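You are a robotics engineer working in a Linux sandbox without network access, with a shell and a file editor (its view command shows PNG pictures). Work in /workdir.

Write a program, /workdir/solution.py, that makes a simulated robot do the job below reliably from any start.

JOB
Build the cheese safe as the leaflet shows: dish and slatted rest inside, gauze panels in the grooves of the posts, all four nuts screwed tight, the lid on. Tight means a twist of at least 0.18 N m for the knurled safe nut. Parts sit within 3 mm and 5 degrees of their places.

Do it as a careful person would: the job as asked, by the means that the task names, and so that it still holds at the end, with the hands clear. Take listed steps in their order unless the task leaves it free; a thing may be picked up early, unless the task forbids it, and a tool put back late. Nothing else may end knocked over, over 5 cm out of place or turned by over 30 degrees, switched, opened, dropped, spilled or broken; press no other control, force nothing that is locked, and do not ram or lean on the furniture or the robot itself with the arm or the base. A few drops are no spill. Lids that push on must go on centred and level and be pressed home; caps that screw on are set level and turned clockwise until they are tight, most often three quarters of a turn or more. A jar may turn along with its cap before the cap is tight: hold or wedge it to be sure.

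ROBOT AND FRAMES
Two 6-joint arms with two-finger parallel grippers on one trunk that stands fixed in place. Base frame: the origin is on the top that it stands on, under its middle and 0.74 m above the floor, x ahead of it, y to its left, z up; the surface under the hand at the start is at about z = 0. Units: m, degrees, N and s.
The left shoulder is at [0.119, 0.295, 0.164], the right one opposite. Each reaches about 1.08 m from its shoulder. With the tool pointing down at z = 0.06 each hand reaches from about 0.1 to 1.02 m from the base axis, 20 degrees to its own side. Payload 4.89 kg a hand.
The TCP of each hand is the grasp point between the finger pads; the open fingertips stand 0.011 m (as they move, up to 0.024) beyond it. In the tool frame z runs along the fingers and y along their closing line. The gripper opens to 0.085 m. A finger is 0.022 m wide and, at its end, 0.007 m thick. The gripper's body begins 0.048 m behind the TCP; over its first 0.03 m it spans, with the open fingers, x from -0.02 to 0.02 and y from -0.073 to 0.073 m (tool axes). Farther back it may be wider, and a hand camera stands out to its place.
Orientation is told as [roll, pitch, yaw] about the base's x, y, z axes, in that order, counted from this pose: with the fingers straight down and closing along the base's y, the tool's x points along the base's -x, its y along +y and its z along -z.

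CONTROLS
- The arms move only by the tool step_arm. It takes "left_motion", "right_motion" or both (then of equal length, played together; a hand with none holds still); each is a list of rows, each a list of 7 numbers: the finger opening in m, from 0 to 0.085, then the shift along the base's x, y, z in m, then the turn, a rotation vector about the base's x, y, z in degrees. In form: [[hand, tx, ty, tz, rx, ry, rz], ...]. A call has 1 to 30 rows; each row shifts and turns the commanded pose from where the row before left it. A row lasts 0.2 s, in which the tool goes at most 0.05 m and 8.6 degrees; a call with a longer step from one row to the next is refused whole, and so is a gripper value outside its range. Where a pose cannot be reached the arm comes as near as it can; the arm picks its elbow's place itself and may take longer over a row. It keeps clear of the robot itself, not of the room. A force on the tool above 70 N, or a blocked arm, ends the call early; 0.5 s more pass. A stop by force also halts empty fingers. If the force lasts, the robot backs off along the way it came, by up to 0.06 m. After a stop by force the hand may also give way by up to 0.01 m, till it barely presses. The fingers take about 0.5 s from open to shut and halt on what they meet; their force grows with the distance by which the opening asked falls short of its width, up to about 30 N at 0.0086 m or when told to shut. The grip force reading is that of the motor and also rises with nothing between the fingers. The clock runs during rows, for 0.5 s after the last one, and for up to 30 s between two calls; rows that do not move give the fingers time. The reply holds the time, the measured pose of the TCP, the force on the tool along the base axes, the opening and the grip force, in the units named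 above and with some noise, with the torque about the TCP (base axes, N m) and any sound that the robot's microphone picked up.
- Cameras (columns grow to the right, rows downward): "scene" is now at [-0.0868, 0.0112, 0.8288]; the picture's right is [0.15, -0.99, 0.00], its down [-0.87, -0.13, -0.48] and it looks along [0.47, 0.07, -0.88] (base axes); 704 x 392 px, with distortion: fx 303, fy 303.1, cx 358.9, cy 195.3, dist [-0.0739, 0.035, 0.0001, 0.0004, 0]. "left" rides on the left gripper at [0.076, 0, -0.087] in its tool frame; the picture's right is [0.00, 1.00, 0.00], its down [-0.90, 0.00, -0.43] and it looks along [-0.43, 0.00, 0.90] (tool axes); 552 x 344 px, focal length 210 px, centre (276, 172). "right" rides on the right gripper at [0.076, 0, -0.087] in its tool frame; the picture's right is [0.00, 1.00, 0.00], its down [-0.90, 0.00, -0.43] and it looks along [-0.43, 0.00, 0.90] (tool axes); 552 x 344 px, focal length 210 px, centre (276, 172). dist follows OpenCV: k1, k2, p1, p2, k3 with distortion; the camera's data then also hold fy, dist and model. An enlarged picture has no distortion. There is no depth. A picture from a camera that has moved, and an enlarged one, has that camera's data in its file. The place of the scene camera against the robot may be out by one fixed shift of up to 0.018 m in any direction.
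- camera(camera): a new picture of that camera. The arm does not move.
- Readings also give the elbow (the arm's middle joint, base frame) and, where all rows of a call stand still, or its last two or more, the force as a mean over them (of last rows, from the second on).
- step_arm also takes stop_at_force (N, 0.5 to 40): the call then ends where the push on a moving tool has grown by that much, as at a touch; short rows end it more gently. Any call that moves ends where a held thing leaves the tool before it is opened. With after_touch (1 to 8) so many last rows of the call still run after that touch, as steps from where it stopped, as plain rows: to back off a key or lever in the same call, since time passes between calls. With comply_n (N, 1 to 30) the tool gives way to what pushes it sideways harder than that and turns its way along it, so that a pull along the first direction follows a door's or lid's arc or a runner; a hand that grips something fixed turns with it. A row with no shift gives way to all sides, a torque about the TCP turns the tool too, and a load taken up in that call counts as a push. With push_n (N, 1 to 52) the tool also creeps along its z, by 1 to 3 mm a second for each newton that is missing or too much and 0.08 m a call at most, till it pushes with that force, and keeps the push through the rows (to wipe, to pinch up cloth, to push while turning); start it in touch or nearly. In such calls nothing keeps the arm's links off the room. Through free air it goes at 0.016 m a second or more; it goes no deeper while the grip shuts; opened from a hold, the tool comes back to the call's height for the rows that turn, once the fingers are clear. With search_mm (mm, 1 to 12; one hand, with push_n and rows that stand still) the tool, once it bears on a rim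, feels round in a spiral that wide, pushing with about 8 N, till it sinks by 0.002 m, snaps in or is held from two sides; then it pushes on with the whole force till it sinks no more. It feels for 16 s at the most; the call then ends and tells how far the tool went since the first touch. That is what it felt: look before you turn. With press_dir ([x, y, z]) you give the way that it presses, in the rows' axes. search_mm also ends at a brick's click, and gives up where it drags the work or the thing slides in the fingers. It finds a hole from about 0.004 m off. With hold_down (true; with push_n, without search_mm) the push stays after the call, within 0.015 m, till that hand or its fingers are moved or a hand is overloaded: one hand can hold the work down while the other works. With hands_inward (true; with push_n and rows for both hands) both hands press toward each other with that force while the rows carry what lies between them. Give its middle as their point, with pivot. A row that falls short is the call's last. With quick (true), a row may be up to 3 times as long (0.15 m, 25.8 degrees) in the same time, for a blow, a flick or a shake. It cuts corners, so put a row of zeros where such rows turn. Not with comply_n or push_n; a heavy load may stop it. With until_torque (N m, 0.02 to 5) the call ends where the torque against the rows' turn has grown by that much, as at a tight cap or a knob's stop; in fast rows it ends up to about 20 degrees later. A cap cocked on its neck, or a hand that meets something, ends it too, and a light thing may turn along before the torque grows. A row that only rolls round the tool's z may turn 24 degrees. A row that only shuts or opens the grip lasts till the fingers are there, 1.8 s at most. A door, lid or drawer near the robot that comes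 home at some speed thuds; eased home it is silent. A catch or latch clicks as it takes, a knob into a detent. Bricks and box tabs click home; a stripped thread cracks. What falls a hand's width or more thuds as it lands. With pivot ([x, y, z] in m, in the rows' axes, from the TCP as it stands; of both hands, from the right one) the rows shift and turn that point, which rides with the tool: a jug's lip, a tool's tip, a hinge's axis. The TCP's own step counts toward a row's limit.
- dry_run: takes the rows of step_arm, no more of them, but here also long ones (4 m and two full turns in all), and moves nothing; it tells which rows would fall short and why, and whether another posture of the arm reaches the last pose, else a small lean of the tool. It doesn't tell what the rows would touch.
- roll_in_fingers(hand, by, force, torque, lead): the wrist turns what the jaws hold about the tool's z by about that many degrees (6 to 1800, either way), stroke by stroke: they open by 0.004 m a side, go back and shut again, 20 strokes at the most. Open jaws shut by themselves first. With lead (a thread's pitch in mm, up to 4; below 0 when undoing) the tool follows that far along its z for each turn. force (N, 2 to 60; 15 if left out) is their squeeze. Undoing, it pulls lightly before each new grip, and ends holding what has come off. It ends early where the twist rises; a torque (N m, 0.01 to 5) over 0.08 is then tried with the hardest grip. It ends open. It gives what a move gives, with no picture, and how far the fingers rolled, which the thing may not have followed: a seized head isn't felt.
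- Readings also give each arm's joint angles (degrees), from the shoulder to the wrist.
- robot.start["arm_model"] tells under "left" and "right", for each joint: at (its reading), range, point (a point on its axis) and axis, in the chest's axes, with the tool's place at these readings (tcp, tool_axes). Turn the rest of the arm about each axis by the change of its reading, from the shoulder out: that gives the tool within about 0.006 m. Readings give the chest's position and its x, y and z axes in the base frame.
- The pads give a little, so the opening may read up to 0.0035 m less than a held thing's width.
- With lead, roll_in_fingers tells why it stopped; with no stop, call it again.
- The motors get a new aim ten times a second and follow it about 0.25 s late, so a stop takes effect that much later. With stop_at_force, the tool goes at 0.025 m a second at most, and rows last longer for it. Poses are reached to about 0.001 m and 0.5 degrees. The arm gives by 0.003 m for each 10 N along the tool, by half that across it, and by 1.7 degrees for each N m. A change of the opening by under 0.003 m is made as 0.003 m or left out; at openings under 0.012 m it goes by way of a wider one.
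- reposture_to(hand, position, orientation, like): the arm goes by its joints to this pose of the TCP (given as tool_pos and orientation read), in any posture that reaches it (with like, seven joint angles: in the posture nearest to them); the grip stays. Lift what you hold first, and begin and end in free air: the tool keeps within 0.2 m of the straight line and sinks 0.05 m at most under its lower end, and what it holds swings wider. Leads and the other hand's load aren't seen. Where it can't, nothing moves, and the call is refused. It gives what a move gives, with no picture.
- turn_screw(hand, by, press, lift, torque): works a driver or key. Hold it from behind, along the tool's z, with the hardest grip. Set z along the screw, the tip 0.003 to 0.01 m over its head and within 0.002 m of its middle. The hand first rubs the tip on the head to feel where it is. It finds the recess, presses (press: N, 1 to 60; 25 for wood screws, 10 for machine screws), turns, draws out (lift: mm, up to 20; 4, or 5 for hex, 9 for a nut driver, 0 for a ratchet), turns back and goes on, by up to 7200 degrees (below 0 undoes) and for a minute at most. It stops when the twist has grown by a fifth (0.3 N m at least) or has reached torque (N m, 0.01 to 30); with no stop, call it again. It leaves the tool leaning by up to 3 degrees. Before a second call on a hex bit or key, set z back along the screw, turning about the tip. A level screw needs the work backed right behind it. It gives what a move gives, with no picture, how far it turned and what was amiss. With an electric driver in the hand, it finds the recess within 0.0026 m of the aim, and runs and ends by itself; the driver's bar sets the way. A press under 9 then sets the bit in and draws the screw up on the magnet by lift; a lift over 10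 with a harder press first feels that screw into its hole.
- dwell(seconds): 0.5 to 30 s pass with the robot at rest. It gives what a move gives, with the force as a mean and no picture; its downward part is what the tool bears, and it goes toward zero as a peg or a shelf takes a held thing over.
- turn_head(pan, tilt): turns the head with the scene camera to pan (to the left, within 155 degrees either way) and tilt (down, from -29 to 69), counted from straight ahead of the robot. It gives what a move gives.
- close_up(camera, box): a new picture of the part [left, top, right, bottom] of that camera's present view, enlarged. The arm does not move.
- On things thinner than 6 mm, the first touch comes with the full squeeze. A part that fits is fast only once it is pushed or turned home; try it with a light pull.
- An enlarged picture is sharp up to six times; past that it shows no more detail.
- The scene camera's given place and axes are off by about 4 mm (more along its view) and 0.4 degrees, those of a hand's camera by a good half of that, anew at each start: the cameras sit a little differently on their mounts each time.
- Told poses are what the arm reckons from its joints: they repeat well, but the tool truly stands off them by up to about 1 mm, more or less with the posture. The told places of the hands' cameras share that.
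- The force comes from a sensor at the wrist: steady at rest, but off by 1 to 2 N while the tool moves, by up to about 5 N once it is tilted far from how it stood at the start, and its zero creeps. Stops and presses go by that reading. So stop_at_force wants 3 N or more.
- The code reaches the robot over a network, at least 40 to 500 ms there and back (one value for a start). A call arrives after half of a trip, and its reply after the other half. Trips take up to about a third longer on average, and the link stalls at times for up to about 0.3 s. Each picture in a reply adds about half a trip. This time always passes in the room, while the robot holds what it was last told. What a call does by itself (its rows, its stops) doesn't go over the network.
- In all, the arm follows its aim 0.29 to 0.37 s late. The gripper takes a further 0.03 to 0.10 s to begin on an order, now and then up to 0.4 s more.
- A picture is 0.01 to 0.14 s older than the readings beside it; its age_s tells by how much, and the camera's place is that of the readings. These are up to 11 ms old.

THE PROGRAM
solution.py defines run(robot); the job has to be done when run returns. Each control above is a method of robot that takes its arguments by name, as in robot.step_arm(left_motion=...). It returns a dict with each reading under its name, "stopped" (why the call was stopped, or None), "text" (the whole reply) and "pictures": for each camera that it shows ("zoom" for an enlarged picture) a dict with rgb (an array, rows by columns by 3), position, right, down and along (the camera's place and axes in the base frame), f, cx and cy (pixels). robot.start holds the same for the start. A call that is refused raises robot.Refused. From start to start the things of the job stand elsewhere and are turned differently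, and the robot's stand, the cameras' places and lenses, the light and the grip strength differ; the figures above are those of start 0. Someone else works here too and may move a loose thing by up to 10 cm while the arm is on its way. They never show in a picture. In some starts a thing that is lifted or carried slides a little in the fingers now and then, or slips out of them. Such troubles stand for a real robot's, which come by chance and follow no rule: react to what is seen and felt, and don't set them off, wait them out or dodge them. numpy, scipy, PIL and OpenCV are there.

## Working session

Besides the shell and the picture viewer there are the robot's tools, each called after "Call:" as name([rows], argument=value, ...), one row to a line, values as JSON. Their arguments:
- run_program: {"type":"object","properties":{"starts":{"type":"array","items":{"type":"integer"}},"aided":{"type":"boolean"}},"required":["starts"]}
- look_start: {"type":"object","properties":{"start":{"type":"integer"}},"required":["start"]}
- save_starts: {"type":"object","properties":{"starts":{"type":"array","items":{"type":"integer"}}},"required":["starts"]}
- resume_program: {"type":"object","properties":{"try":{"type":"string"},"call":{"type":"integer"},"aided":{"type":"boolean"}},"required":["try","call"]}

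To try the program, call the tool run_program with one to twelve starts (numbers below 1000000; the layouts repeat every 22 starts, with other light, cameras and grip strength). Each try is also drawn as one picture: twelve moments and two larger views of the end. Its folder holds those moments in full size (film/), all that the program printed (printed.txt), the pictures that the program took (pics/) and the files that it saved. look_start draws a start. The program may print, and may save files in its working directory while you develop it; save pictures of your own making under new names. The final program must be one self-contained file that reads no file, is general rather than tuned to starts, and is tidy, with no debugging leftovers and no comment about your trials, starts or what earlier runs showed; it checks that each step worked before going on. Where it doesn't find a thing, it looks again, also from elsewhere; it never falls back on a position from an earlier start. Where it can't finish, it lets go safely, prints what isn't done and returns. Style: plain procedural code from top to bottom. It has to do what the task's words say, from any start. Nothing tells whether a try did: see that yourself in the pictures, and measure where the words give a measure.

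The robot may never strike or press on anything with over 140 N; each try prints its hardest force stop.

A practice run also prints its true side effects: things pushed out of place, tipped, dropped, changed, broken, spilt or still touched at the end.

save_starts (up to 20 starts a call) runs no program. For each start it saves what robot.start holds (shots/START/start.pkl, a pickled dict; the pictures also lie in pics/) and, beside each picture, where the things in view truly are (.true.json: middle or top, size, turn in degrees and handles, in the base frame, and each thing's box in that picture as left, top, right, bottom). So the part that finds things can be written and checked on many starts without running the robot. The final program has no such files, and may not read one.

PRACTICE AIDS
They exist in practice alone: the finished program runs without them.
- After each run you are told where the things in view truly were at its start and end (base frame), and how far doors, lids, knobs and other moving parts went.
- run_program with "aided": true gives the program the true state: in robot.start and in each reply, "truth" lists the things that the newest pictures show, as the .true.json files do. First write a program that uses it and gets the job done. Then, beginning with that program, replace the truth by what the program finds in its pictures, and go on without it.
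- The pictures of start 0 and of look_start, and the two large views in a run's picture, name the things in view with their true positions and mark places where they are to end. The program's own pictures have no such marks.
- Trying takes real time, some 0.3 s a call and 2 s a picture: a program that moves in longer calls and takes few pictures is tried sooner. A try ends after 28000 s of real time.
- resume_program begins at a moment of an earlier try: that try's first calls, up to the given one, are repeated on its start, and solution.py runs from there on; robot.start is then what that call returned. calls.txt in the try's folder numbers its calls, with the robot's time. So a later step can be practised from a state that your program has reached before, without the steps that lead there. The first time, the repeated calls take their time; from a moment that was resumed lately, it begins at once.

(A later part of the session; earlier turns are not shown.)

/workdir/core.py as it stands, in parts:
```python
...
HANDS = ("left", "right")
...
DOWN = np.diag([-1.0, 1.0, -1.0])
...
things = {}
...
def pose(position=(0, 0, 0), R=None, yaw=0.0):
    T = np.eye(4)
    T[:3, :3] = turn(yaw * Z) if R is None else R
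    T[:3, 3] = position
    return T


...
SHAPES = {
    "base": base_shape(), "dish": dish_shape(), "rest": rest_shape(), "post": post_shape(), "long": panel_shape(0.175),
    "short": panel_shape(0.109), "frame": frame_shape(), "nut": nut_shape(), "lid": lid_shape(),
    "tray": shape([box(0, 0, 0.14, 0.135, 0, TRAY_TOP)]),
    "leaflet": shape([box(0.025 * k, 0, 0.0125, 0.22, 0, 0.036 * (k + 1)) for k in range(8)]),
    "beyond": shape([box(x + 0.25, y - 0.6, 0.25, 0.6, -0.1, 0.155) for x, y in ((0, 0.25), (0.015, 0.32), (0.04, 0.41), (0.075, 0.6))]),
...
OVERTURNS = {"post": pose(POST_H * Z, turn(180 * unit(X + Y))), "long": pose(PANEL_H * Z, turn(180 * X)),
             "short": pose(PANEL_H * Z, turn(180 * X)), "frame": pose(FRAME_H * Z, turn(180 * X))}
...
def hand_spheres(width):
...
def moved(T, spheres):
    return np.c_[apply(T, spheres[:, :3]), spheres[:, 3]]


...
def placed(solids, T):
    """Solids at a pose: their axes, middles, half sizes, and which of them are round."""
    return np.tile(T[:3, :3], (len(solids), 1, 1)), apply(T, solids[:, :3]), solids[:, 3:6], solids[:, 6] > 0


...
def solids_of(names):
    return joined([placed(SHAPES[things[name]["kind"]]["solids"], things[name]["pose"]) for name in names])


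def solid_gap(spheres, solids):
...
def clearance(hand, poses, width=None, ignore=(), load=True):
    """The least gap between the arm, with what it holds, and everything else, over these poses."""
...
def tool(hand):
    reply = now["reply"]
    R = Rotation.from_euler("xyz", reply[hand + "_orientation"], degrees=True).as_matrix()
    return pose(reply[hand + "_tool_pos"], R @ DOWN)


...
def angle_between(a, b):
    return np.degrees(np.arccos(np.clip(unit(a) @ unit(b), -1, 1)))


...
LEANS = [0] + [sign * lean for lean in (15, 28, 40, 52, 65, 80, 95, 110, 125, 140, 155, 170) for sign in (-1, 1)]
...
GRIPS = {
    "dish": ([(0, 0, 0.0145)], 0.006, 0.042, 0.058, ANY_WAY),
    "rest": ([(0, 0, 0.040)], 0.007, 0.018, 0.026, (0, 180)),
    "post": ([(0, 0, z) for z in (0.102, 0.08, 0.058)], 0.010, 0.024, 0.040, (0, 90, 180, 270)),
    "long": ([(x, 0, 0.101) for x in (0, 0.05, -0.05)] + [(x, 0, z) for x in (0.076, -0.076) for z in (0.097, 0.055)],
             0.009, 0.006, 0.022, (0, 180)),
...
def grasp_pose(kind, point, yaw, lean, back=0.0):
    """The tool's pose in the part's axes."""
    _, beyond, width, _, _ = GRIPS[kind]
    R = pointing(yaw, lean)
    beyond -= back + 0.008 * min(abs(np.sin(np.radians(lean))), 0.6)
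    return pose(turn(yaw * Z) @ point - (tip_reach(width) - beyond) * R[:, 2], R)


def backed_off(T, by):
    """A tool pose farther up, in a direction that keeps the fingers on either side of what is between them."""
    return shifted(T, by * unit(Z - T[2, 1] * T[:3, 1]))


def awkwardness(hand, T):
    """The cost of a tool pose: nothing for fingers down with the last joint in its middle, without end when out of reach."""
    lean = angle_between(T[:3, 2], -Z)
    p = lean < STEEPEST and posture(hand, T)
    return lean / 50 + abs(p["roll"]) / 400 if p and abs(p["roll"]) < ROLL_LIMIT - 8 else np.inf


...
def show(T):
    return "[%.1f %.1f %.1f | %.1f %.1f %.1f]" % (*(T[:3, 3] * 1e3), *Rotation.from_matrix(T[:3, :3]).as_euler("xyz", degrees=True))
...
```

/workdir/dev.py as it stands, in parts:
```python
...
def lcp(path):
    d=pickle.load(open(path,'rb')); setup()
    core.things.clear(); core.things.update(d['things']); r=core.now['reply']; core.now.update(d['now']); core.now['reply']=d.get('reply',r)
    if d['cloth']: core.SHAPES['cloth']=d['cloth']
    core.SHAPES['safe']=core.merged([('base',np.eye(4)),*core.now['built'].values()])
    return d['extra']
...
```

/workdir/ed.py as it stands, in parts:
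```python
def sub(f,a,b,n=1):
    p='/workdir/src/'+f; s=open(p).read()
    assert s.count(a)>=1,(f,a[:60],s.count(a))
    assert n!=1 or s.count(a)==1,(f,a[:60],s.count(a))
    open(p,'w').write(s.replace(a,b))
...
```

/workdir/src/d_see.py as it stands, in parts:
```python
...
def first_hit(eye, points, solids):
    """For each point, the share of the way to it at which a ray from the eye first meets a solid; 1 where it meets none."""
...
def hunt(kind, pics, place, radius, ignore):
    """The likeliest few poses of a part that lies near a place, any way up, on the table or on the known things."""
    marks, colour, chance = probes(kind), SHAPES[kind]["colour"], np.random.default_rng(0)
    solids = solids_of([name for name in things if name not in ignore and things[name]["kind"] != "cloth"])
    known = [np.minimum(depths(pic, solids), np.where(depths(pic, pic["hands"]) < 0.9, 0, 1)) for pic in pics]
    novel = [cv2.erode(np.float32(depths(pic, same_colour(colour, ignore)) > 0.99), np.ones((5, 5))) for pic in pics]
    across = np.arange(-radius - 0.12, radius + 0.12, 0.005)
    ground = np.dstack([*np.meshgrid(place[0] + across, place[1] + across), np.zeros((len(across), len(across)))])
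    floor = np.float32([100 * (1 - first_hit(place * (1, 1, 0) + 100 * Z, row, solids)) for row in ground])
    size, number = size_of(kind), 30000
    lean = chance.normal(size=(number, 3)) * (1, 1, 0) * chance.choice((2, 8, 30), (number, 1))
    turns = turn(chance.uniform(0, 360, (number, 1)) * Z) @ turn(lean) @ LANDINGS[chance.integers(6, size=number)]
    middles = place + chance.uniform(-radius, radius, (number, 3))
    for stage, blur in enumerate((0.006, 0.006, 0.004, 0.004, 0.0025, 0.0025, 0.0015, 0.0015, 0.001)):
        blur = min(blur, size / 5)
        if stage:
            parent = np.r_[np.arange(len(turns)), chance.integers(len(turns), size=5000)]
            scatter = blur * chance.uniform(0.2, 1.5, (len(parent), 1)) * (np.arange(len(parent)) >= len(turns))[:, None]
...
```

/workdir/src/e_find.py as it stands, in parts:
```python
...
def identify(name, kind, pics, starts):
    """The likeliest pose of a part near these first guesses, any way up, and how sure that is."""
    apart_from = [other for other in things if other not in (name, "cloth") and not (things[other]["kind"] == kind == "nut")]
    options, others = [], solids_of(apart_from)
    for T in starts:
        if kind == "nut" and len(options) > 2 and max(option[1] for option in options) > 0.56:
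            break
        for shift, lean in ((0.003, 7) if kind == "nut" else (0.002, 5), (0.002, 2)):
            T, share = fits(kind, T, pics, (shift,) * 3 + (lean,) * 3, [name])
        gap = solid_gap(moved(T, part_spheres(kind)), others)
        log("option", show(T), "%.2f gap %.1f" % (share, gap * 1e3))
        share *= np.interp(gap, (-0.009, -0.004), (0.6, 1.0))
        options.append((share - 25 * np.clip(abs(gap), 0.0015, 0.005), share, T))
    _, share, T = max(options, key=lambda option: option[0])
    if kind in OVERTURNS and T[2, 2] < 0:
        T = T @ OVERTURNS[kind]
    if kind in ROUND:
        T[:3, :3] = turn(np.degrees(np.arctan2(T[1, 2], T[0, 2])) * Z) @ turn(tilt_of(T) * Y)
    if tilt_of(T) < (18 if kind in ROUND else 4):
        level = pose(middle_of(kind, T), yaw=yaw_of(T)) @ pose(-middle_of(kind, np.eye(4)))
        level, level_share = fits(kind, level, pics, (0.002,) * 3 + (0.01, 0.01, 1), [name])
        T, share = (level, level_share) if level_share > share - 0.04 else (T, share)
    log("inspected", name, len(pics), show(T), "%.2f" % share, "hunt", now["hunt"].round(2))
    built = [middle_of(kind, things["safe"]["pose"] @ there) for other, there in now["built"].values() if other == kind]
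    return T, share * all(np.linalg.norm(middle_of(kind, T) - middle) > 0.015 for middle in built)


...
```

```bash
cd /workdir && cat src/g_steps.py src/z_run.py; cat exp/devlog.py exp/drop.py exp/d1.py; cat dev.py ed.py lg.sh
```

```text
# ---------------------------------------------------------------- getting ready

def note_rack(rack):
    note("rack", "tray", rack)
    for k, (kind, T) in enumerate(RACK):
        note("%s %d" % (kind, k), kind, rack @ T)


def look_round():
    """Finds the base and both trays, and notes what the arms must keep off."""
    for hand in HANDS:
        straighten(hand)
        send(hand, line(tool(hand), raised(tool(hand), 0.39 - tool(hand)[2, 3])), still=0)
    pic = survey("right", ("safe", "frame", "lid"), (0.08, 0.5, -0.45, 0.25))
    tray = things["frame"]["pose"][:3, 3] * (1, 1, 0) - 0.056 * X
    note("tray", "tray", pose(tray))
    note("leaflet", "leaflet", pose(tray + (0.16, -0.075, 0)))
    note("furniture", "beyond", pose(tray + (0.335, 0.335, 0)))
    note_cloth(pic)
    for k, place in enumerate(brass_spots(pic, area_round(tray, 0.33))):
        note("nut %d" % k, "nut", pose(place * (1, 1, 0)))
    pic = survey("left", ("rack",), (0.15, 0.55, 0.15, 0.6))
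    note_rack(things["rack"]["pose"])
    for name in ("rest", "dish"):
        spot("left", name, pic, area_round(things["rack"]["pose"][:3, 3] + 0.1 * X, 0.35))


def sliding_way(grasp, goal):
    """The clearest way along which the right hand can slide the base to the goal, and how much room it has."""
    start, best = things["safe"]["pose"], (-1.0, None)
    now["held"]["right"] = {"name": "safe", "pose": inverse(grasp), "width": 0.043}
    for share, turned in ((0.5, 0.5), (0.7, 0.0), (0.25, 0.0), (0.25, 1.0), (0.0, 0.0)):
        place = start[:3, 3] + (goal - start)[:3, 3] * (share, 1, 0)
        between = pose(place, turn(turned * wrap(yaw_of(goal) - yaw_of(start)) * Z) @ start[:3, :3])
        way = line(start @ grasp, between @ grasp, 0.012, 4.0) + line(between @ grasp, goal @ grasp, 0.012, 4.0)
        rooms = np.minimum([clearance("right", [T], 0.044, ["table"]) for T in [start @ grasp] + way], 0.015)
        best = max(best, (rooms.min() - min(rooms[0], 0) + 0.1 * rooms.mean(), way), key=lambda b: b[0])
    now["held"]["right"] = None
    return best


def draw_base_out():
    """Slides the base to the site."""
    for _ in range(4):
        base = things["safe"]["pose"]
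        goal = pose(site() + base[2, 3] * Z, yaw=90 + 180 * np.round((yaw_of(base) - 90) / 180))
        if apart(base, goal)[0] < 0.03 and apart(base, goal)[1] < 15:
            return
        options = []
        for side in (1, -1):
            for yaw in (90, -90):
                grasp = pose((side * 0.0412, 0, 0.038), pointing(yaw))
                if cramp("right", base @ grasp, 0.044, 0.15, ["safe"]) < 0.5:
                    options.append((sliding_way(grasp, goal)[0] - abs(posture("right", base @ grasp)["roll"]) / 1e5, grasp))
        room, grasp = max(options, key=lambda option: option[0], default=(-1, None))
        log("drag room", room)
        if room < -0.004:
            raise Trouble("there is no room to slide the base out")
        set_grip("right", 0.047)
        travel("right", raised(base @ grasp, 0.15))
        if measure("right", "safe", 0.002):
            base = things["safe"]["pose"]
            send("right", line(tool("right"), raised(base @ grasp, 0.14)), still=0)
            if creep("right", raised(base @ grasp, 0.01), 0.005, 6.0):
                creep("right", raised(base @ grasp, -0.0005))
                log("in slot", show(inverse(base) @ tool("right")), state("right"))
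                if tool("right")[2, 3] < base[2, 3] + 0.04:
                    set_grip("right", 0.0)
                    grasp = inverse(base) @ tool("right")
                    if opening("right") > 0.038:
                        send("right", sliding_way(grasp, goal)[1] or [], stop_at_force=25.0)
                        things["safe"]["pose"] = tool("right") @ inverse(grasp)
                    set_grip("right", 0.046)
            send("right", line(tool("right"), raised(tool("right"), 0.19 - tool("right")[2, 3]), 0.02))
        if not measure("right", "safe", 0.003):
            locate("safe", "safe", things["safe"]["pose"][:3, 3])
    raise Trouble("the base could not be slid out")


def prepare(hand, names):
    """Calibrates a hand's camera, and corrects the poses of the things that it has found before."""
    work_with(hand)
    try:
        calibrate(hand)
    except Trouble as trouble:
        log("TROUBLE", trouble)
        locate("safe", "safe", things["safe"]["pose"][:3, 3])
        calibrate(hand)
    for name in names:
        if name in things:
            pics = [now["first seen"].pop(name)]
            things[name]["pose"], _ = fit(name, things[name]["pose"], pics, (0.004,) * 3 + (0.3,) * 3, ignore=list(things))
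            log("refit", name, show(things[name]["pose"]), "%.2f" % _)


def get_ready():
    look_round()
    prepare("right", ("frame", "lid"))
    draw_base_out()
    prepare("left", ("rack", "rest"))
    note_rack(things["rack"]["pose"])
    now["first seen"].clear()  # dev


# ---------------------------------------------------------------- the steps of the leaflet

# For each kind, in the leaflet's order: the hand that sets it in, its places in the safe, its turns that are all
# the same there, and the heights over its place at which it enters something.
STEPS = {
    "dish": ("left", [pose(SEAT * Z)], ANY_WAY, [0.005]),
    "rest": ("left", [pose(SEAT * Z)], (0, 180), [0.005]),
    "post": ("left", [pose((x, y, SEAT), yaw=yaw) for (x, y), yaw in zip(CORNERS, (180, 270, 0, 90))], (0,), [0.144, 0.121, 0.005]),
    "long": ("left", [pose((0, y, BASE_TOP)) for y in (-0.062, 0.062)], (0, 180), [0.111]),
    "short": ("left", [pose((x, 0, BASE_TOP), yaw=90) for x in (-0.095, 0.095)], (0, 180), [0.111]),
    "frame": ("right", [pose(0.131 * Z)], (0, 180), [0.028, 0.004]),
    "nut": ("right", [pose((x, y, 0.143 + NUT_REST)) for x, y in CORNERS], ANY_WAY, [0.016 - NUT_REST]),
    "lid": ("right", [pose(0.135 * Z)], (0, 180), [0.008]),
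}
TRIES = 10


def free_places(kind):
    _, places, turns, _ = STEPS[kind]
    return [place @ pose(yaw=yaw) for place in places for yaw in turns
            if all(other != kind or apart(place, taken)[0] > 0.01 for other, taken in now["built"].values())]


def take_for(name, places, rise):
    """Takes a part with a hand that can bring it to one of these places. Returns that hand and the place's number."""
    kind = things[name]["kind"]
    for hand in (STEPS[kind][0], OTHER[STEPS[kind][0]]):
        work_with(hand)
        grasp = plan_grasp(hand, name, places, rise) if places else None
        if grasp is not None:
            pick(hand, name, grasp)
            return hand, best_place(hand, kind, grasp, places, rise)[1]
    return None, None


def restack(name):
    """Sets a part that cannot go straight into the safe down anew: upright, or failing that on its side."""
    for landings in landings_of(things[name]["kind"]):
        places = spare_places(name, landings)
        hand, number = take_for(name, places, 0.04)
        if hand:
            return put_down(hand, [places[number]] + sorted(places, key=lambda place: apart(place, places[number])[1]))
    if not things.pop("cloth", None):
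        raise Stuck("no hand can take the %s" % name)


def set_in(name):
    """Takes a part from where it lies and sets it into a free place of the safe. Returns that place, or None."""
    kind = things[name]["kind"]
    places, entries = free_places(kind), STEPS[kind][3]
    hand, number = take_for(name, [things["safe"]["pose"] @ place for place in places], entries[0] + 0.03)
    if hand is None:
        return restack(name)
    place = places[number]
    for _ in range(6 if kind in PANELS else 3):
        line_up(hand, place, entries[0] + 0.014)
        checkpoint(name + " lined up", place=place)
        if lower(hand, place, entries):
            if kind == "lid":
                creep(hand, aim(hand, place, -0.008), 0.001, 12.0)
            let_go(hand)
            return place if sits_in(hand, name, place) else None
        creep(hand, aim(hand, place, entries[0] + 0.02), 0.005, 20.0)
    raise Trouble("the %s did not go in" % name)


def regain(name):
    """After a mishap: frees the hand and finds the safe again. Returns the part's place if it has ended up in one."""
    hand = now["working"]
    if now["held"][hand]:
        lift_clear(hand)
        put_down(hand)
    set_grip(hand, 0.04)
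    lift_clear(hand)
    if not (look_at(hand, middle_of("safe", things["safe"]["pose"]), 0.3, ignore=["safe", name]) and measure(hand, "safe", 0.004)):
        locate("safe", "safe", things["safe"]["pose"][:3, 3])
    last = inverse(things["safe"]["pose"]) @ things[name]["pose"]
    place = min(free_places(things[name]["kind"]), key=lambda place: np.dot(apart(place, last), (1, 1e-4)))
    return place if np.hypot(*(place - last)[:2, 3]) < 0.015 and sits_in(now["working"], name, place) else None


def next_part(kind, passed=()):
    """The name of the next loose part of a kind, with its pose known."""
    hand = STEPS[kind][0]
    work_with(hand)
    for name in sorted((name for name in things if things[name]["kind"] == kind), key=lambda name: things[name]["pose"][1, 3]):
        if name in things and name not in passed and (kind not in ROUND or confirm(hand, name)):
            return name
    if passed:
        return None
    name = "%s %d" % (kind, 10 + len(now["built"]))
    locate(name, kind, things["rack"]["pose"][:3, 3] + 0.23 * X if hand == "left" else things["tray"]["pose"][:3, 3] - 0.2 * X)
    return name


def install(kind):
    """Sets one part of a kind into the safe, starting anew from wherever it is when something goes wrong."""
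    name, passed = next_part(kind), []
    for _ in range(TRIES):
        try:
            place = set_in(name)
        except Stuck:
            log("STUCK", name, show(things[name]["pose"]))
            checkpoint("stuck " + name)
            passed.append(name)
            name = next_part(kind, passed)
            if name is None:
                raise
            continue
        except Trouble as trouble:
            log("TROUBLE", trouble)
            checkpoint("trouble " + name)
            place = regain(name)
        if place is not None:
            build_in(name, screw_tight(now["working"], name, place) if kind == "nut" else place)
            checkpoint(name + " done")
            return
        locate(name, kind, middle_of(kind, things[name]["pose"]))
    raise Trouble("the %s could not be set in" % name)


def finish():
    """Puts back what is still held and takes both hands clear."""
    for hand in sorted(HANDS, key=lambda hand: hand != now["working"]):
        try:
            if now["held"][hand]:
                lift_clear(hand)
                put_down(hand)
            if "rack" in things:
                park(hand)
        except (Trouble, now["robot"].Refused) as trouble:
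            print("The %s hand could not be cleared: %s." % (hand, trouble))


def run(robot):
    robot = Counting(robot)  # dev
    begin(robot)
    to_do = [kind for kind, (_, places, _, _) in STEPS.items() for _ in places]
    try:
        get_ready()
        checkpoint("ready")
        while to_do:
            install(to_do[0])
            to_do.pop(0)
        print("The cheese safe is built.")
    except (Trouble, robot.Refused) as trouble:
        log(traceback.format_exc())
        checkpoint("failed")
        print("Stopped because %s. Not yet in place: %s." % (trouble, ", ".join(to_do)))
    finish()
import pickle, base64, zlib, time, traceback
LOG = open("log.txt", "w")
T0 = time.time()
def log(*a):
    print("%6.1f" % now["reply"].get("clock", 0), *a, *(["wall %.0f cpu %.0f" % (time.time() - T0, time.process_time())] if a[0] == "CHECKPOINT" else []), file=LOG, flush=True)
def show(T):
    return "[%.1f %.1f %.1f | %.1f %.1f %.1f]" % (*(T[:3, 3] * 1e3), *Rotation.from_matrix(T[:3, :3]).as_euler("xyz", degrees=True))
def state(h):
    r = now["reply"]
    return "tool %s F %s T %s w %.4f g %.0f" % (show(tool(h) @ pose(R=DOWN)), r[h + "_force"], r[h + "_torque"], r[h + "_grip_width"], r[h + "_grasp_force"])
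class Counting:
    def __init__(s, r, n=0): s.r, s.n, s.start, s.Refused = r, n, r.start, r.Refused
    def __getattr__(s, k):
        def f(**kw):
            s.n += 1
            out = getattr(s.r, k)(**kw)
            s.last = out
            if k in ('camera', 'close_up') and out.get('truth') is not None: now['truth'] = out['truth']
            return out
        return f
def checkpoint(label, **extra):
    n = now["robot"].n
    log("CHECKPOINT", label, "call", n)
    pickle.dump(dict(things=things, now={k: v for k, v in now.items() if k not in ("robot", "reply")}, reply={k: v for k, v in now["reply"].items() if k != "pictures"}, cloth=SHAPES.get("cloth"), extra=extra, n=n), open("cp_%d.pkl" % n, "wb"))
def restore(robot, blob):
    d = pickle.loads(zlib.decompress(base64.b64decode(blob)))
    things.clear(); things.update(d["things"]); now.clear(); now.update(d["now"]); now.update(robot=Counting(robot, d["n"]), reply=d["reply"])
    if d["cloth"]: SHAPES["cloth"] = d["cloth"]
    SHAPES["safe"] = merged([("base", np.eye(4)), *now["built"].values()])
    return d["extra"]
def guarded(f):
    try: f()
    except Exception as e:
        log(traceback.format_exc()); print("FAILED", repr(e)); checkpoint("failed")
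KEPT = [0]
def keep_pics(name, pics, force=False, place=None, radius=None):
    if not (force or name[:4] in ("long", "shor", "stuc")): return
    KEPT[0] += 1
    out = []
    for pic in pics:
        q = {k: v for k, v in pic.items() if k not in ("log", "blurred", "tints")}
        q["jpg"] = cv2.imencode(".jpg", np.clip(np.exp(pic["log"]) - 8 + 0.5, 0, 255).astype(np.uint8)[:, :, ::-1], [1, 95])[1]
        out.append(q)
    f = "k_%03d_%s.pkl" % (KEPT[0], name.replace(" ", ""))
    pickle.dump(dict(pics=out, things=things, now={k: v for k, v in now.items() if k not in ("robot", "reply")}, reply={k: v for k, v in now["reply"].items() if k != "pictures"}, cloth=SHAPES.get("cloth"), extra=name, place=place, radius=radius, truth=now.get("truth")), open(f, "wb"))
    log("kept", f)
# practice harness: lets parts fall on purpose to exercise the recovery
RNG = [None]
LEFT = {}
WORD = {"post": "post", "nut": "nut", "long": "long", "short": "short", "dish": "dish", "rest": "rest", "lid": "lid", "frame": "frame"}
HOME = {}
_line_up, _locate = line_up, locate
def drop(hand, goal):
    rng, held = RNG[0], now["held"][hand]
    name = held["name"]; way = None
    HOME.setdefault(name, held["from"])
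    if rng.random() < 0.55:
        G = shifted(HOME[name], (rng.normal() * 0.004, rng.normal() * 0.004, rng.uniform(0.025, 0.16))) @ inverse(held["pose"])
        way = clearance(hand, [G]) > 0 and route(hand, G)
    if not way:
        way = route(hand, goal) or detour(hand, goal)
        way = way[:max(2, int(len(way) * rng.uniform(0.15, 0.9)))]
    rows = rows_for(hand, way)
    for r in rows[-1:]: r[0] = opening(hand) + 0.006
    rows.append([rows[-1][0], 0, 0, 0, 0, 0, 0])
    for i in range(0, len(rows), 30): take_in(now["robot"].step_arm(**{hand + "_motion": rows[i:i + 30]}))
    now["held"][hand] = None; now["grip"][hand] = rows[-1][0]
    log("DROPPED", name, show(things[name]["pose"]))
    raise Trouble("dropped")
class Done(Exception): pass
FAKE = set()
def line_up(hand, place, height):
    name = now["held"][hand]["name"]; kind = things[name]["kind"]
    LEFT.setdefault(name, DROPS.get(kind, 0))
    if LEFT[name] > 0:
        LEFT[name] -= 1
        drop(hand, aim(hand, place, height + 0.012))
    if kind in FAKE:
        put_down(hand); raise Done()
    _line_up(hand, place, height)
def locate(name, kind, near):
    try: _locate(name, kind, near)
    finally:
        m = middle_of(kind, things[name]["pose"]) if name in things else near
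        L = sorted([t for t in now.get("truth") or [] if WORD.get(kind, "base") in t["name"]], key=lambda t: np.linalg.norm(np.array(t["centre"]) - m))
        log("LOCATED" if name in things else "LOST", name, np.round(m, 3), "tilt %.0f" % (tilt_of(things[name]["pose"]) if name in things else -1), "TRUE", [(t["centre"], t["yaw"], t["tilt"]) for t in L[:1]])
def attempt(kind):
    try: install(kind)
    except Done: log("FAKE DONE", kind)
    except Trouble as t:
        log("GAVE UP", kind, t); checkpoint("gave up")
        for h in HANDS:
            if now["held"][h]: lift_clear(h); put_down(h)
TRIES = 16
def start(robot):
    robot = Counting(robot); begin(robot); now["keep"] = True
    RNG[0] = np.random.default_rng(int(abs(robot.start["left_tool_pos"][0] + robot.start["right_tool_pos"][1]) * 1e4))
    get_ready(); checkpoint("ready")
DROPS = {"post": 3, "dish": 1, "rest": 1}
def run(robot):
    def body():
        start(robot)
        for kind in ["dish", "rest"] + ["post"] * 4: attempt(kind)
    guarded(body)
import json,cv2,numpy as np,glob,os
def load(path):
    path=path.replace('.png','')
    d=json.load(open(path+'.json'))
    d={k:(np.array(v) if isinstance(v,list) else v) for k,v in d.items()}
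    d['rgb']=cv2.imread(path+'.png')[:,:,::-1].copy()
    return d
def back(pic,uv,z):
    uv=np.atleast_2d(np.array(uv,float))
    r=pic['along']+((uv[:,:1]-pic['cx'])*pic['right']+(uv[:,1:]-pic['cy'])*pic['down'])/pic['f']
    return pic['position']+r*((z-pic['position'][2])/r[:,2:])
def proj(pic,P):
    d=np.asarray(P,float)-pic['position']; z=d@pic['along']
    return np.stack([pic['cx']+pic['f']*(d@pic['right'])/z, pic['cy']+pic['f']*(d@pic['down'])/z],-1)
def rect(pic,c,ex,ey,w,h,res,grid=None):
    """picture on the plane through c spanned by ex (right), ey (down); w,h,res,grid in mm"""
    X,Y=np.meshgrid(np.arange(-w/2,w/2,res),np.arange(-h/2,h/2,res))
    P=np.array(c)+X[...,None]*1e-3*np.array(ex)+Y[...,None]*1e-3*np.array(ey)
    uv=proj(pic,P).astype(np.float32)-0.5
    im=cv2.remap(pic['rgb'][:,:,::-1],uv[...,0],uv[...,1],cv2.INTER_CUBIC)
    if grid:
        H,W=im.shape[:2]
        for k in range(-int(w/2/grid),int(w/2/grid)+1):
            x=int(round((k*grid+w/2)/res)); 
            for y in range(-int(h/2/grid),int(h/2/grid)+1): cv2.circle(im,(x,int(round((y*grid+h/2)/res))),1,(255,255,0) if (k%5 or y%5) else (0,0,255),-1)
    return im
import core,pickle
def setup(start=0):
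    class Rb: pass
    r=Rb(); r.start=pickle.load(open('/workdir/shots/0/start.pkl','rb')); core.begin(r)
def lpic(path,hand,width=0.085,tool=None):
    d=load(path); p=core.as_picture(hand,d); p['tool']=p['told']@core.inverse(core.CAMERA) if tool is None else tool; p['width']=width; p['rgb']=d['rgb']; return p
def truth(s):
    T={}
    for ss in (s%22,s%22+22):
      for c in ('scene','left','right'):
        try: L=json.load(open(f'/workdir/shots/{ss}/pics/000_{c}.true.json'))['things']
        except: continue
        for t in L:
            if t['centre'] not in [u['centre'] for u in T.get(t['name'],[])]: T.setdefault(t['name'],[]).append(t)
    return T
def draw(pic,items,scale=2,im=None):
    if im is None:
        im=np.clip(np.exp(pic['log'])-8,0,255).astype(np.uint8)[:,:,::-1]
        im=cv2.resize(im,None,fx=scale,fy=scale,interpolation=cv2.INTER_CUBIC)
    for k,(kind,T) in enumerate(items):
        P,_=core.edges_in_view(kind,T,pic,core.solids_of([]))
        for u in (core.project(pic,P)+0.5)*scale-0.5: 
            x,y=int(round(u[0])),int(round(u[1])); im[y,x]=[(255,255,0),(255,0,255),(0,255,0),(0,0,255)][k%4]
            if scale>=2: im[y,x+1]=im[y,x]
    return im
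def grid(ims,cols):
    h=max(i.shape[0] for i in ims);w=max(i.shape[1] for i in ims); rows=(len(ims)+cols-1)//cols
    M=np.zeros((rows*h,cols*w,3),np.uint8)
    for k,i in enumerate(ims): M[k//cols*h:k//cols*h+i.shape[0],k%cols*w:k%cols*w+i.shape[1]]=i
    return M
def rect2(pic,T,c,ex,ey,w,h,res,grid=10):
    """rectified view on a plane given in the part's frame (mm), with a grid"""
    X,Y=np.meshgrid(np.arange(-w/2,w/2,res),np.arange(-h/2,h/2,res))
    P=core.apply(T,np.array(c)*1e-3+X[...,None]*1e-3*np.array(ex)+Y[...,None]*1e-3*np.array(ey))
    uv=core.project(pic,P).astype(np.float32)
    im=cv2.remap(np.ascontiguousarray(pic['rgb'][:,:,::-1]),uv[...,0],uv[...,1],cv2.INTER_CUBIC)
    for k in range(-int(w/2/grid),int(w/2/grid)+1):
        for y in range(-int(h/2/grid),int(h/2/grid)+1): cv2.circle(im,(int(round((k*grid+w/2)/res)),int(round((y*grid+h/2)/res))),1,(255,255,0) if (k%5 or y%5) else (0,0,255),-1)
    return im
def prof(pic,T,a,b,along=(0,0,0),n=3):
    """edge positions (mm along a->b) in the part's frame"""
    a,b=np.array(a)*1e-3,np.array(b)*1e-3; L=np.linalg.norm(b-a); t=np.arange(0,L,0.0001)
    c=0
    for k in np.linspace(-1,1,9):
        P=core.apply(T,a+t[:,None]*(b-a)/L+k*np.array(along)*1e-3); c=c+core.sample(core.blurred(pic,0.8),core.project(pic,P)[None])[0]/9
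    g=np.linalg.norm(np.gradient(c,axis=0),axis=1)*10
    i=[k for k in range(3,len(g)-3) if g[k]==g[max(0,k-5):k+6].max()]
    i=sorted(sorted(i,key=lambda k:-g[k])[:n]); ax=np.argmax(np.abs(b-a))
    return [(round(float((a+t[k]*(b-a)/L)[ax]*1e3),1),round(float(g[k]),2)) for k in i]
KIND={'cheese safe base':'base','grooved safe post':'post','long gauze panel':'long','short gauze panel':'short','little vinegar dish':'dish','slatted cheese rest':'rest','safe top frame':'frame','cheese safe lid':'lid','knurled safe nut':'nut'}
def tposes(s):
    out=[]
    for n,L in truth(s).items():
        if n in KIND:
            for t in L:
                if any(k==KIND[n] and np.linalg.norm(T[:2,3]-t['centre'][:2])<.004 for k,T,_ in out): continue
                out.append((KIND[n],core.pose((*t['centre'][:2],t['centre'][2]-t['size'][2]/2),yaw=t['yaw']),t['tilt']))
    return out
def rpics(run,s):
    out=[]
    for f in sorted(glob.glob(f'/workdir/runs/{run}_start{s}/pics/*.png')):
        if '/000_' in f: continue
        d=json.load(open(f[:-4]+'.json')); out.append(f)
    return out
def lcp(path):
    d=pickle.load(open(path,'rb')); setup()
    core.things.clear(); core.things.update(d['things']); r=core.now['reply']; core.now.update(d['now']); core.now['reply']=d.get('reply',r)
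    if d['cloth']: core.SHAPES['cloth']=d['cloth']
    core.SHAPES['safe']=core.merged([('base',np.eye(4)),*core.now['built'].values()])
    return d['extra']
def ldata(d):
    cps=sorted(glob.glob(d+'/cp_*.pkl'),key=lambda f:int(f.split('_')[-1][:-4])); lcp(cps[-1])
    D=pickle.load(open(d+'/data.pkl','rb')); G={}
    for e in D:
        p=e['pic']; p['log']=np.log(p['rgb'].astype(np.float32)+8); p['blurred']={}
        e['truth']=e['truth']['things'] if isinstance(e['truth'],dict) else e['truth']
        G.setdefault(e['label'],[]).append(e)
    return G
def use(e):
    core.things.clear(); core.things.update({n:t for n,t in e['things'].items() if not n.startswith(('junk','brass'))})
    if e['table'] is not None: core.now['table',e['pic']['hand']]=e['table']
def lk(path):
    lcp(path); P=pickle.load(open(path,'rb'))['pics']
    for p in P:
        p['rgb']=cv2.imdecode(p['jpg'],1)[:,:,::-1].copy(); p['log']=np.log(p['rgb'].astype(np.float32)+8); p['blurred']={}
    return P
def sub(f,a,b,n=1):
    p='/workdir/src/'+f; s=open(p).read()
    assert s.count(a)>=1,(f,a[:60],s.count(a))
    assert n!=1 or s.count(a)==1,(f,a[:60],s.count(a))
    open(p,'w').write(s.replace(a,b))
def func(f,name,new):
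    """replace a top-level function"""
    import re
    p='/workdir/src/'+f; s=open(p).read()
    a=s.index('def '+name+'('); m=re.search(r'\n\n\n(?=\S)|\n*\Z',s[a:])
    b=a+m.start()
    if new.strip(): s=s[:a]+new.strip('\n')+s[b:]
    else: s=s[:a]+s[b:].lstrip('\n')
    open(p,'w').write(s)
#!/bin/bash
# lg.sh run start [from-pattern] : log without the fit lines
grep -v '   fit ' runs/$1_start$2/log.txt | sed -E -e 's/stopped in row/row/; s/the force on the tool changed by as much as was asked; *(the *)?[a-z]*/touch/; s/ w 0\.0([0-9]{3}) g [0-9]+/ w\1/' ${NT:+-e 's/tool \[[^]]*\] //'} | awk -v p="$3" 'p==""||f||$0~p{f=1;print}' | grep -v -E '^  +[A-Za-z^~]|^Trace|^$' | cut -c1-${W:-200}
```

```bash
cd /workdir && cat > /tmp/e1.py <<'EOF'
from ed import *
sub('e_find.py','''        share *= np.interp(gap, (-0.009, -0.004), (0.6, 1.0))
''','')
sub('d_see.py','''    floor = np.float32([100 * (1 - first_hit(place * (1, 1, 0) + 100 * Z, row, solids)) for row in ground])
''','''    bearing = solids_of([name for name in things if name not in (*ignore, "cloth", "mast", "leaflet", "furniture")])
    floor = np.float32([100 * (1 - first_hit(place * (1, 1, 0) + 100 * Z, row, bearing)) for row in ground])
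''')
EOF
python3 /tmp/e1.py && ./build.sh src/z_run.py && ls runs/034_start232 runs/034_start224 | head -100; NT=1 ./lg.sh 034 232 | grep -n -E "STUCK|plan|LOCATED|DROPPED|GAVE|TROUBLE|Error" | tail -50
```

```text
runs/034_start224:
calls.txt
cp_120.pkl
cp_127.pkl
cp_138.pkl
cp_173.pkl
cp_180.pkl
cp_189.pkl
cp_215.pkl
cp_241.pkl
cp_276.pkl
cp_287.pkl
cp_296.pkl
cp_347.pkl
cp_358.pkl
cp_416.pkl
cp_442.pkl
cp_479.pkl
cp_49.pkl
cp_492.pkl
cp_504.pkl
cp_515.pkl
cp_541.pkl
cp_567.pkl
cp_64.pkl
cp_660.pkl
cp_761.pkl
cp_771.pkl
cp_773.pkl
cp_85.pkl
film
film.png
k_001_dish.pkl
k_002_dish.pkl
k_003_dish.pkl
k_004_dish.pkl
k_005_dish.pkl
k_006_rest.pkl
k_007_rest.pkl
k_008_post4.pkl
k_009_post4.pkl
k_010_post4.pkl
k_011_post4.pkl
k_012_post4.pkl
k_013_post4.pkl
k_014_post5.pkl
k_015_post5.pkl
k_016_post5.pkl
k_017_post5.pkl
k_018_post6.pkl
k_019_post6.pkl
k_020_post6.pkl
k_021_post6.pkl
k_022_post6.pkl
k_023_post6.pkl
k_024_post6.pkl
k_025_post6.pkl
k_026_post7.pkl
k_027_post7.pkl
k_028_post7.pkl
k_029_post7.pkl
k_030_post7.pkl
k_031_post7.pkl
k_032_post7.pkl
k_033_post7.pkl
k_034_post7.pkl
k_035_post7.pkl
k_036_post7.pkl
k_037_post7.pkl
k_038_post7.pkl
k_039_post7.pkl
k_040_post7.pkl
k_041_post7.pkl
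k_042_post7.pkl
k_043_post7.pkl
k_044_post7.pkl
k_045_post7.pkl
k_046_post7.pkl
k_047_post7.pkl
k_048_post7.pkl
k_049_post7.pkl
k_050_post7.pkl
k_051_post7.pkl
k_052_post7.pkl
k_053_post7.pkl
k_054_post7.pkl
k_055_post7.pkl
k_056_post7.pkl
k_057_post7.pkl
k_058_post7.pkl
log.txt
pics
printed.txt
solution.py

runs/034_start232:
calls.txt
cp_101.pkl
cp_108.pkl
cp_117.pkl
17: 123.6 plan dish cost 0.50 [0.0 0.0 30.6 | 0.0 0.0 -140.0]
20: 143.1 DROPPED dish [599.1 365.0 113.8 | 0.0 -0.1 76.9]
21: 143.1 TROUBLE dropped
39: 167.7 LOCATED dish [0.611 0.366 0.017] tilt 20 TRUE [([0.612, 0.365, 0.016], 97.0, 20)]
40: 167.7 plan dish cost 1.28 [-8.8 3.2 32.0 | -0.0 -28.0 -20.0]
55: 203.6 plan rest cost 0.33 [0.0 0.0 57.3 | 0.0 0.0 0.0]
58: 223.6 DROPPED rest [555.1 475.0 203.0 | 0.3 -1.4 84.2]
59: 223.6 TROUBLE dropped
73: 246.3 LOCATED rest [0.558 0.48  0.029] tilt 0 TRUE [([0.558, 0.48, 0.03], -90.0, 0)]
74: 246.3 plan rest cost 0.33 [0.0 0.0 57.3 | 0.0 0.0 0.0]
89: 282.8 plan post 4 cost 0.62 [0.0 0.0 116.0 | 0.0 0.0 90.0]
90: 282.8 plan post 4 cost 0.91 [-0.0 -4.2 117.5 | 0.0 15.0 -90.0]
93: 302.1 DROPPED post 4 [242.5 323.7 163.8 | -0.4 -0.2 90.1]
94: 302.1 TROUBLE dropped
120: 326.6 LOCATED post 4 [0.179 0.33  0.024] tilt 78 TRUE [([0.179, 0.33, 0.024], 98.0, 102)]
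145: 364.5 LOCATED post 4 [0.179 0.33  0.025] tilt 77 TRUE [([0.179, 0.33, 0.024], 98.0, 102)]
146: 381.4 STUCK post 4 [123.1 321.2 11.8 | -13.0 76.5 -4.9]
148: 383.8 plan post 5 cost 0.96 [-0.0 -4.2 117.5 | 0.0 15.0 -90.0]
151: 398.4 DROPPED post 5 [225.1 402.3 103.7 | -0.3 -0.2 90.3]
152: 398.4 TROUBLE dropped
178: 425.9 LOCATED post 5 [0.226 0.402 0.066] tilt 0 TRUE [([0.226, 0.402, 0.066], 90.0, 0)]
179: 425.9 plan post 5 cost 0.95 [-0.0 -4.2 117.5 | 0.0 15.0 -90.0]
182: 446.6 DROPPED post 5 [222.2 404.6 42.5 | -0.7 -0.4 90.1]
183: 446.6 TROUBLE dropped
209: 474.2 LOCATED post 5 [0.225 0.401 0.067] tilt 0 TRUE [([0.225, 0.402, 0.066], 91.0, 0)]
210: 474.2 plan post 5 cost 0.95 [-0.0 -4.2 117.5 | 0.0 15.0 -90.0]
213: 496.6 DROPPED post 5 [377.8 275.2 150.9 | -0.1 -0.3 90.5]
214: 496.6 TROUBLE dropped
240: 517.3 LOCATED post 5 [0.356 0.304 0.065] tilt 0 TRUE [([0.356, 0.304, 0.066], 90.0, 0)]
241: 517.3 plan post 5 cost 0.26 [0.0 0.0 116.0 | 0.0 0.0 -90.0]
258: 570.5 STUCK post 4 [123.1 321.2 11.8 | -13.0 76.5 -4.9]
260: 573.2 plan post 6 cost 1.53 [-8.3 0.0 117.6 | 0.0 -28.0 0.0]
263: 589.7 DROPPED post 6 [221.1 473.1 136.4 | 0.5 -2.5 90.9]
264: 589.7 TROUBLE dropped
290: 620.5 LOCATED post 6 [0.238 0.466 0.068] tilt 14 TRUE [([0.238, 0.466, 0.068], 90.0, 14)]
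291: 620.5 plan post 6 cost 1.16 [0.0 0.0 116.0 | 0.0 0.0 0.0]
295:TypeError: object of type 'NoneType' has no len()
```

```bash
cd /workdir && cat > t24.py <<'EOF'
import sys,itertools,collections
from dev import *
from core import *
import core
lcp(sys.argv[1]); name=sys.argv[2]
print({n:show(t['pose']) for n,t in things.items()})
kind=things[name]['kind']
points,_,_,wide,yaws=GRIPS[kind]
parts=[things[name]["pose"]] + ([things[name]["pose"] @ OVERTURNS[kind]] if kind in OVERTURNS else [])
body=placed(SHAPES[kind]["solids"], np.eye(4))
for hand in HANDS:
  print(hand, show(tool(hand)@pose(R=DOWN)))
  rows=[]
  for (ip,part), point, yaw, lean, back in itertools.product(enumerate(parts), points, yaws, LEANS, (0, 0.0025, 0.005)):
    g=grasp_pose(kind,point,yaw,lean,back); T=part@g
    if awkwardness(hand,T)==np.inf: continue
    own=solid_gap(moved(g, hand_spheres(wide)), body)
    c=clearance(hand,[T],wide,[name],load=False)
    c2=clearance(hand,[backed_off(T,h) for h in (0.02,0.03,0.06)],wide,[name],load=False)
    rows.append((min(c,c2),c,c2,own,ip,point[2],yaw,lean,back,angle_between(T[:3,2],-Z)))
  rows.sort(reverse=True); print(len(rows))
  for r in [r for r in rows if r[3]>0.0005][:14]: print("c %.1f up %.1f own %.1f"%(r[1]*1e3,r[2]*1e3,r[3]*1e3),r[4:9],"%.0f"%r[9])
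EOF
python3 t24.py runs/034_start232/cp_221.pkl "post 4" 2>&1 | cut -c1-1200; NT=1 ./lg.sh 034 224 | grep -n -E "STUCK|LOCATED|DROPPED|GAVE|TROUBLE|Error" | tail -50
```

```text
{'mast': '[-20.0 -0.3 0.0 | 0.0 0.0 0.0]', 'table': '[0.0 0.0 0.0 | 0.0 0.0 0.0]', 'safe': '[410.9 100.0 0.1 | -0.1 -0.1 90.3]', 'frame': '[385.8 -234.4 18.2 | -0.3 0.0 89.9]', 'lid': '[242.3 -181.3 10.4 | -0.2 0.4 89.9]', 'tray': '[332.1 -233.6 0.0 | 0.0 0.0 0.0]', 'leaflet': '[492.1 -308.6 0.0 | 0.0 0.0 0.0]', 'furniture': '[667.1 101.4 0.0 | 0.0 0.0 0.0]', 'nut 0': '[273.4 -352.4 0.0 | 0.0 0.0 0.0]', 'nut 1': '[118.0 -250.0 0.0 | 0.0 0.0 0.0]', 'nut 2': '[273.5 -299.2 0.0 | 0.0 0.0 0.0]', 'nut 3': '[226.1 -345.3 0.0 | 0.0 0.0 0.0]', 'rack': '[330.1 435.5 -0.4 | 0.2 0.2 0.3]', 'long 0': '[375.1 435.8 7.5 | 0.2 -0.2 90.3]', 'long 1': '[440.1 436.1 7.2 | 0.2 -0.2 90.3]', 'short 2': '[305.5 366.4 7.5 | 0.2 -0.2 90.3]', 'short 3': '[304.8 504.4 7.9 | 0.2 -0.2 90.3]', 'post 5': '[225.3 402.0 8.0 | 0.2 -0.2 90.3]', 'post 6': '[224.9 468.0 8.2 | 0.2 -0.2 90.3]', 'post 7': '[224.6 534.0 8.4 | 0.2 -0.2 90.3]', 'post 4': '[123.1 321.2 11.8 | -13.0 76.5 -4.9]'}
left [500.1 348.5 371.3 | -0.2 52.1 70.0]
74
c -9.4 up -10.4 own 7.5 (0, 0.102, 0, -52, 0.0025) 25
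c -9.0 up -10.5 own 7.5 (0, 0.102, 0, -52, 0.005) 25
c -10.5 up -10.6 own 7.5 (0, 0.102, 0, -52, 0) 25
c -10.8 up -7.9 own 7.5 (1, 0.08, 270, 140, 0.005) 37
c -12.4 up -10.0 own 7.5 (1, 0.08, 270, 140, 0.0025) 37
c -13.1 up -2.8 own 7.5 (0, 0.102, 0, -40, 0.005) 37
c -14.0 up -12.0 own 7.5 (1, 0.08, 270, 140, 0) 37
c -14.7 up -0.8 own 3.2 (1, 0.102, 270, 155, 0) 52
c -15.4 up -3.2 own 7.5 (0, 0.102, 0, -40, 0.0025) 37
c -15.4 up -10.5 own 7.5 (0, 0.102, 0, -65, 0.005) 12
c -15.5 up -0.6 own 4.3 (1, 0.102, 270, 155, 0.0025) 52
c -16.1 up -1.3 own 5.3 (1, 0.102, 270, 155, 0.005) 52
c -16.6 up -11.8 own 7.5 (0, 0.102, 0, -65, 0.0025) 12
c -17.5 up -3.5 own 7.5 (0, 0.102, 0, -40, 0) 37
right [586.6 -95.7 370.9 | 0.4 52.4 -47.7]
344
c -11.2 up -5.8 own 7.5 (0, 0.102, 180, 40, 0.005) 37
c -12.7 up -4.4 own 7.5 (0, 0.102, 180, 40, 0.0025) 37
c -13.1 up -2.8 own 7.5 (0, 0.102, 0, -40, 0.005) 37
c -14.2 up -3.5 own 7.5 (0, 0.102, 180, 40, 0) 37
c -15.4 up -3.2 own 7.5 (0, 0.102, 0, -40, 0.0025) 37
c -14.4 up -15.5 own 7.5 (0, 0.08, 180, 40, 0.0025) 37
c -15.6 up -15.1 own 7.5 (0, 0.08, 180, 40, 0.005) 37
c -15.7 up -15.9 own 7.5 (0, 0.08, 180, 40, 0) 37
c -17.5 up -3.5 own 7.5 (0, 0.102, 0, -40, 0) 37
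c -16.5 up -17.9 own 7.5 (0, 0.102, 0, -52, 0.005) 25
c -16.5 up -17.9 own 7.5 (0, 0.102, 180, 52, 0.005) 25
c -16.9 up -18.3 own 7.5 (0, 0.102, 0, -52, 0.0025) 25
c -16.9 up -18.3 own 7.5 (0, 0.102, 180, 52, 0.0025) 25
c -17.2 up -18.6 own 7.5 (0, 0.102, 0, -52, 0) 25
20: 149.9 DROPPED dish [616.4 344.5 108.4 | -0.1 0.2 -161.7]
21: 149.9 TROUBLE dropped
39: 176.6 LOCATED dish [0.618 0.343 0.018] tilt 0 TRUE [([0.618, 0.343, 0.018], 0.0, 0)]
41: 188.8 TROUBLE the dish is not where it was
59: 215.4 LOCATED dish [0.564 0.394 0.018] tilt 0 TRUE [([0.563, 0.393, 0.018], 0.0, 0)]
78: 279.4 DROPPED rest [637.3 484.1 43.1 | -0.5 -0.2 117.5]
79: 279.4 TROUBLE dropped
93: 305.7 LOCATED rest [0.636 0.481 0.029] tilt 0 TRUE [([0.636, 0.481, 0.03], 121.0, 0)]
112: 362.4 DROPPED post 4 [281.8 331.5 76.7 | -1.0 -0.0 90.1]
113: 362.4 TROUBLE dropped
139: 389.1 LOCATED post 4 [0.28  0.346 0.068] tilt 11 TRUE [([0.28, 0.346, 0.068], 90.0, 12)]
143: 411.5 DROPPED post 4 [275.5 334.1 166.3 | 4.8 10.3 90.1]
144: 411.5 TROUBLE dropped
170: 437.9 LOCATED post 4 [0.274 0.35  0.068] tilt 15 TRUE [([0.273, 0.35, 0.068], 90.0, 16)]
174: 461.7 DROPPED post 4 [360.0 137.6 179.3 | -0.3 4.0 26.4]
175: 461.7 TROUBLE dropped
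201: 486.2 LOCATED post 4 [0.24  0.129 0.012] tilt 90 TRUE [([0.238, 0.13, 0.012], -29.0, 90)]
222: 553.7 DROPPED post 5 [272.4 397.1 88.9 | -0.4 -0.0 90.0]
223: 553.7 TROUBLE dropped
249: 581.0 LOCATED post 5 [0.305 0.444 0.031] tilt 89 TRUE [([0.304, 0.444, 0.031], 1.0, 89)]
274: 625.3 LOCATED post 5 [0.305 0.444 0.031] tilt 89 TRUE [([0.304, 0.444, 0.031], 1.0, 89)]
275: 644.3 STUCK post 5 [268.1 399.2 29.9 | -28.4 88.8 22.1]
280: 662.8 DROPPED post 6 [278.9 469.4 90.7 | -0.7 -0.3 90.3]
281: 662.8 TROUBLE dropped
307: 691.4 LOCATED post 6 [0.227 0.465 0.023] tilt 78 TRUE [([0.226, 0.465, 0.024], 94.0, 102)]
336: 753.7 LOCATED post 6 [0.18  0.101 0.012] tilt 90 TRUE [([0.179, 0.101, 0.012], 44.0, 90)]
340: 773.9 DROPPED post 6 [132.4 101.1 53.5 | 14.6 78.9 -25.5]
341: 773.9 TROUBLE dropped
367: 798.7 LOCATED post 6 [0.169 0.081 0.012] tilt 90 TRUE [([0.169, 0.08, 0.012], -133.0, 90)]
371: 820.0 DROPPED post 6 [379.6 44.1 149.2 | 17.1 -0.7 10.2]
372: 820.0 TROUBLE dropped
398: 847.9 LOCATED post 6 [ 0.417 -0.035  0.027] tilt 76 TRUE [([0.417, -0.035, 0.028], 91.0, 76)]
418: 932.3 STUCK post 5 [268.1 399.2 29.9 | -28.4 88.8 22.1]
423: 950.6 DROPPED post 7 [277.4 532.1 75.4 | -0.4 -0.1 90.1]
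424: 950.6 TROUBLE dropped
450: 983.1 LOCATED post 7 [0.276 0.534 0.065] tilt 0 TRUE [([0.275, 0.534, 0.066], 90.0, 0)]
454:1006.1 DROPPED post 7 [276.8 535.8 168.0 | -0.4 -0.1 90.3]
455:1006.1 TROUBLE dropped
481:1039.2 LOCATED post 7 [0.276 0.534 0.065] tilt 0 TRUE [([0.275, 0.534, 0.066], 90.0, 0)]
485:1063.6 DROPPED post 7 [333.1 502.9 131.6 | -0.7 -0.4 90.2]
486:1063.6 TROUBLE dropped
686:1239.5 LOCATED post 7 [-0.018  0.117  0.399] tilt 60 TRUE [([0.349, 0.004, 0.073], 90.0, 180)]
690:1251.8 TROUBLE the post 7 is not where it was
888:1463.0 GAVE UP post the post 7 was not found
890:1481.5 STUCK post 5 [268.1 399.2 29.9 | -28.4 88.8 22.1]
892:1483.7 GAVE UP post no hand can take the post 5
```

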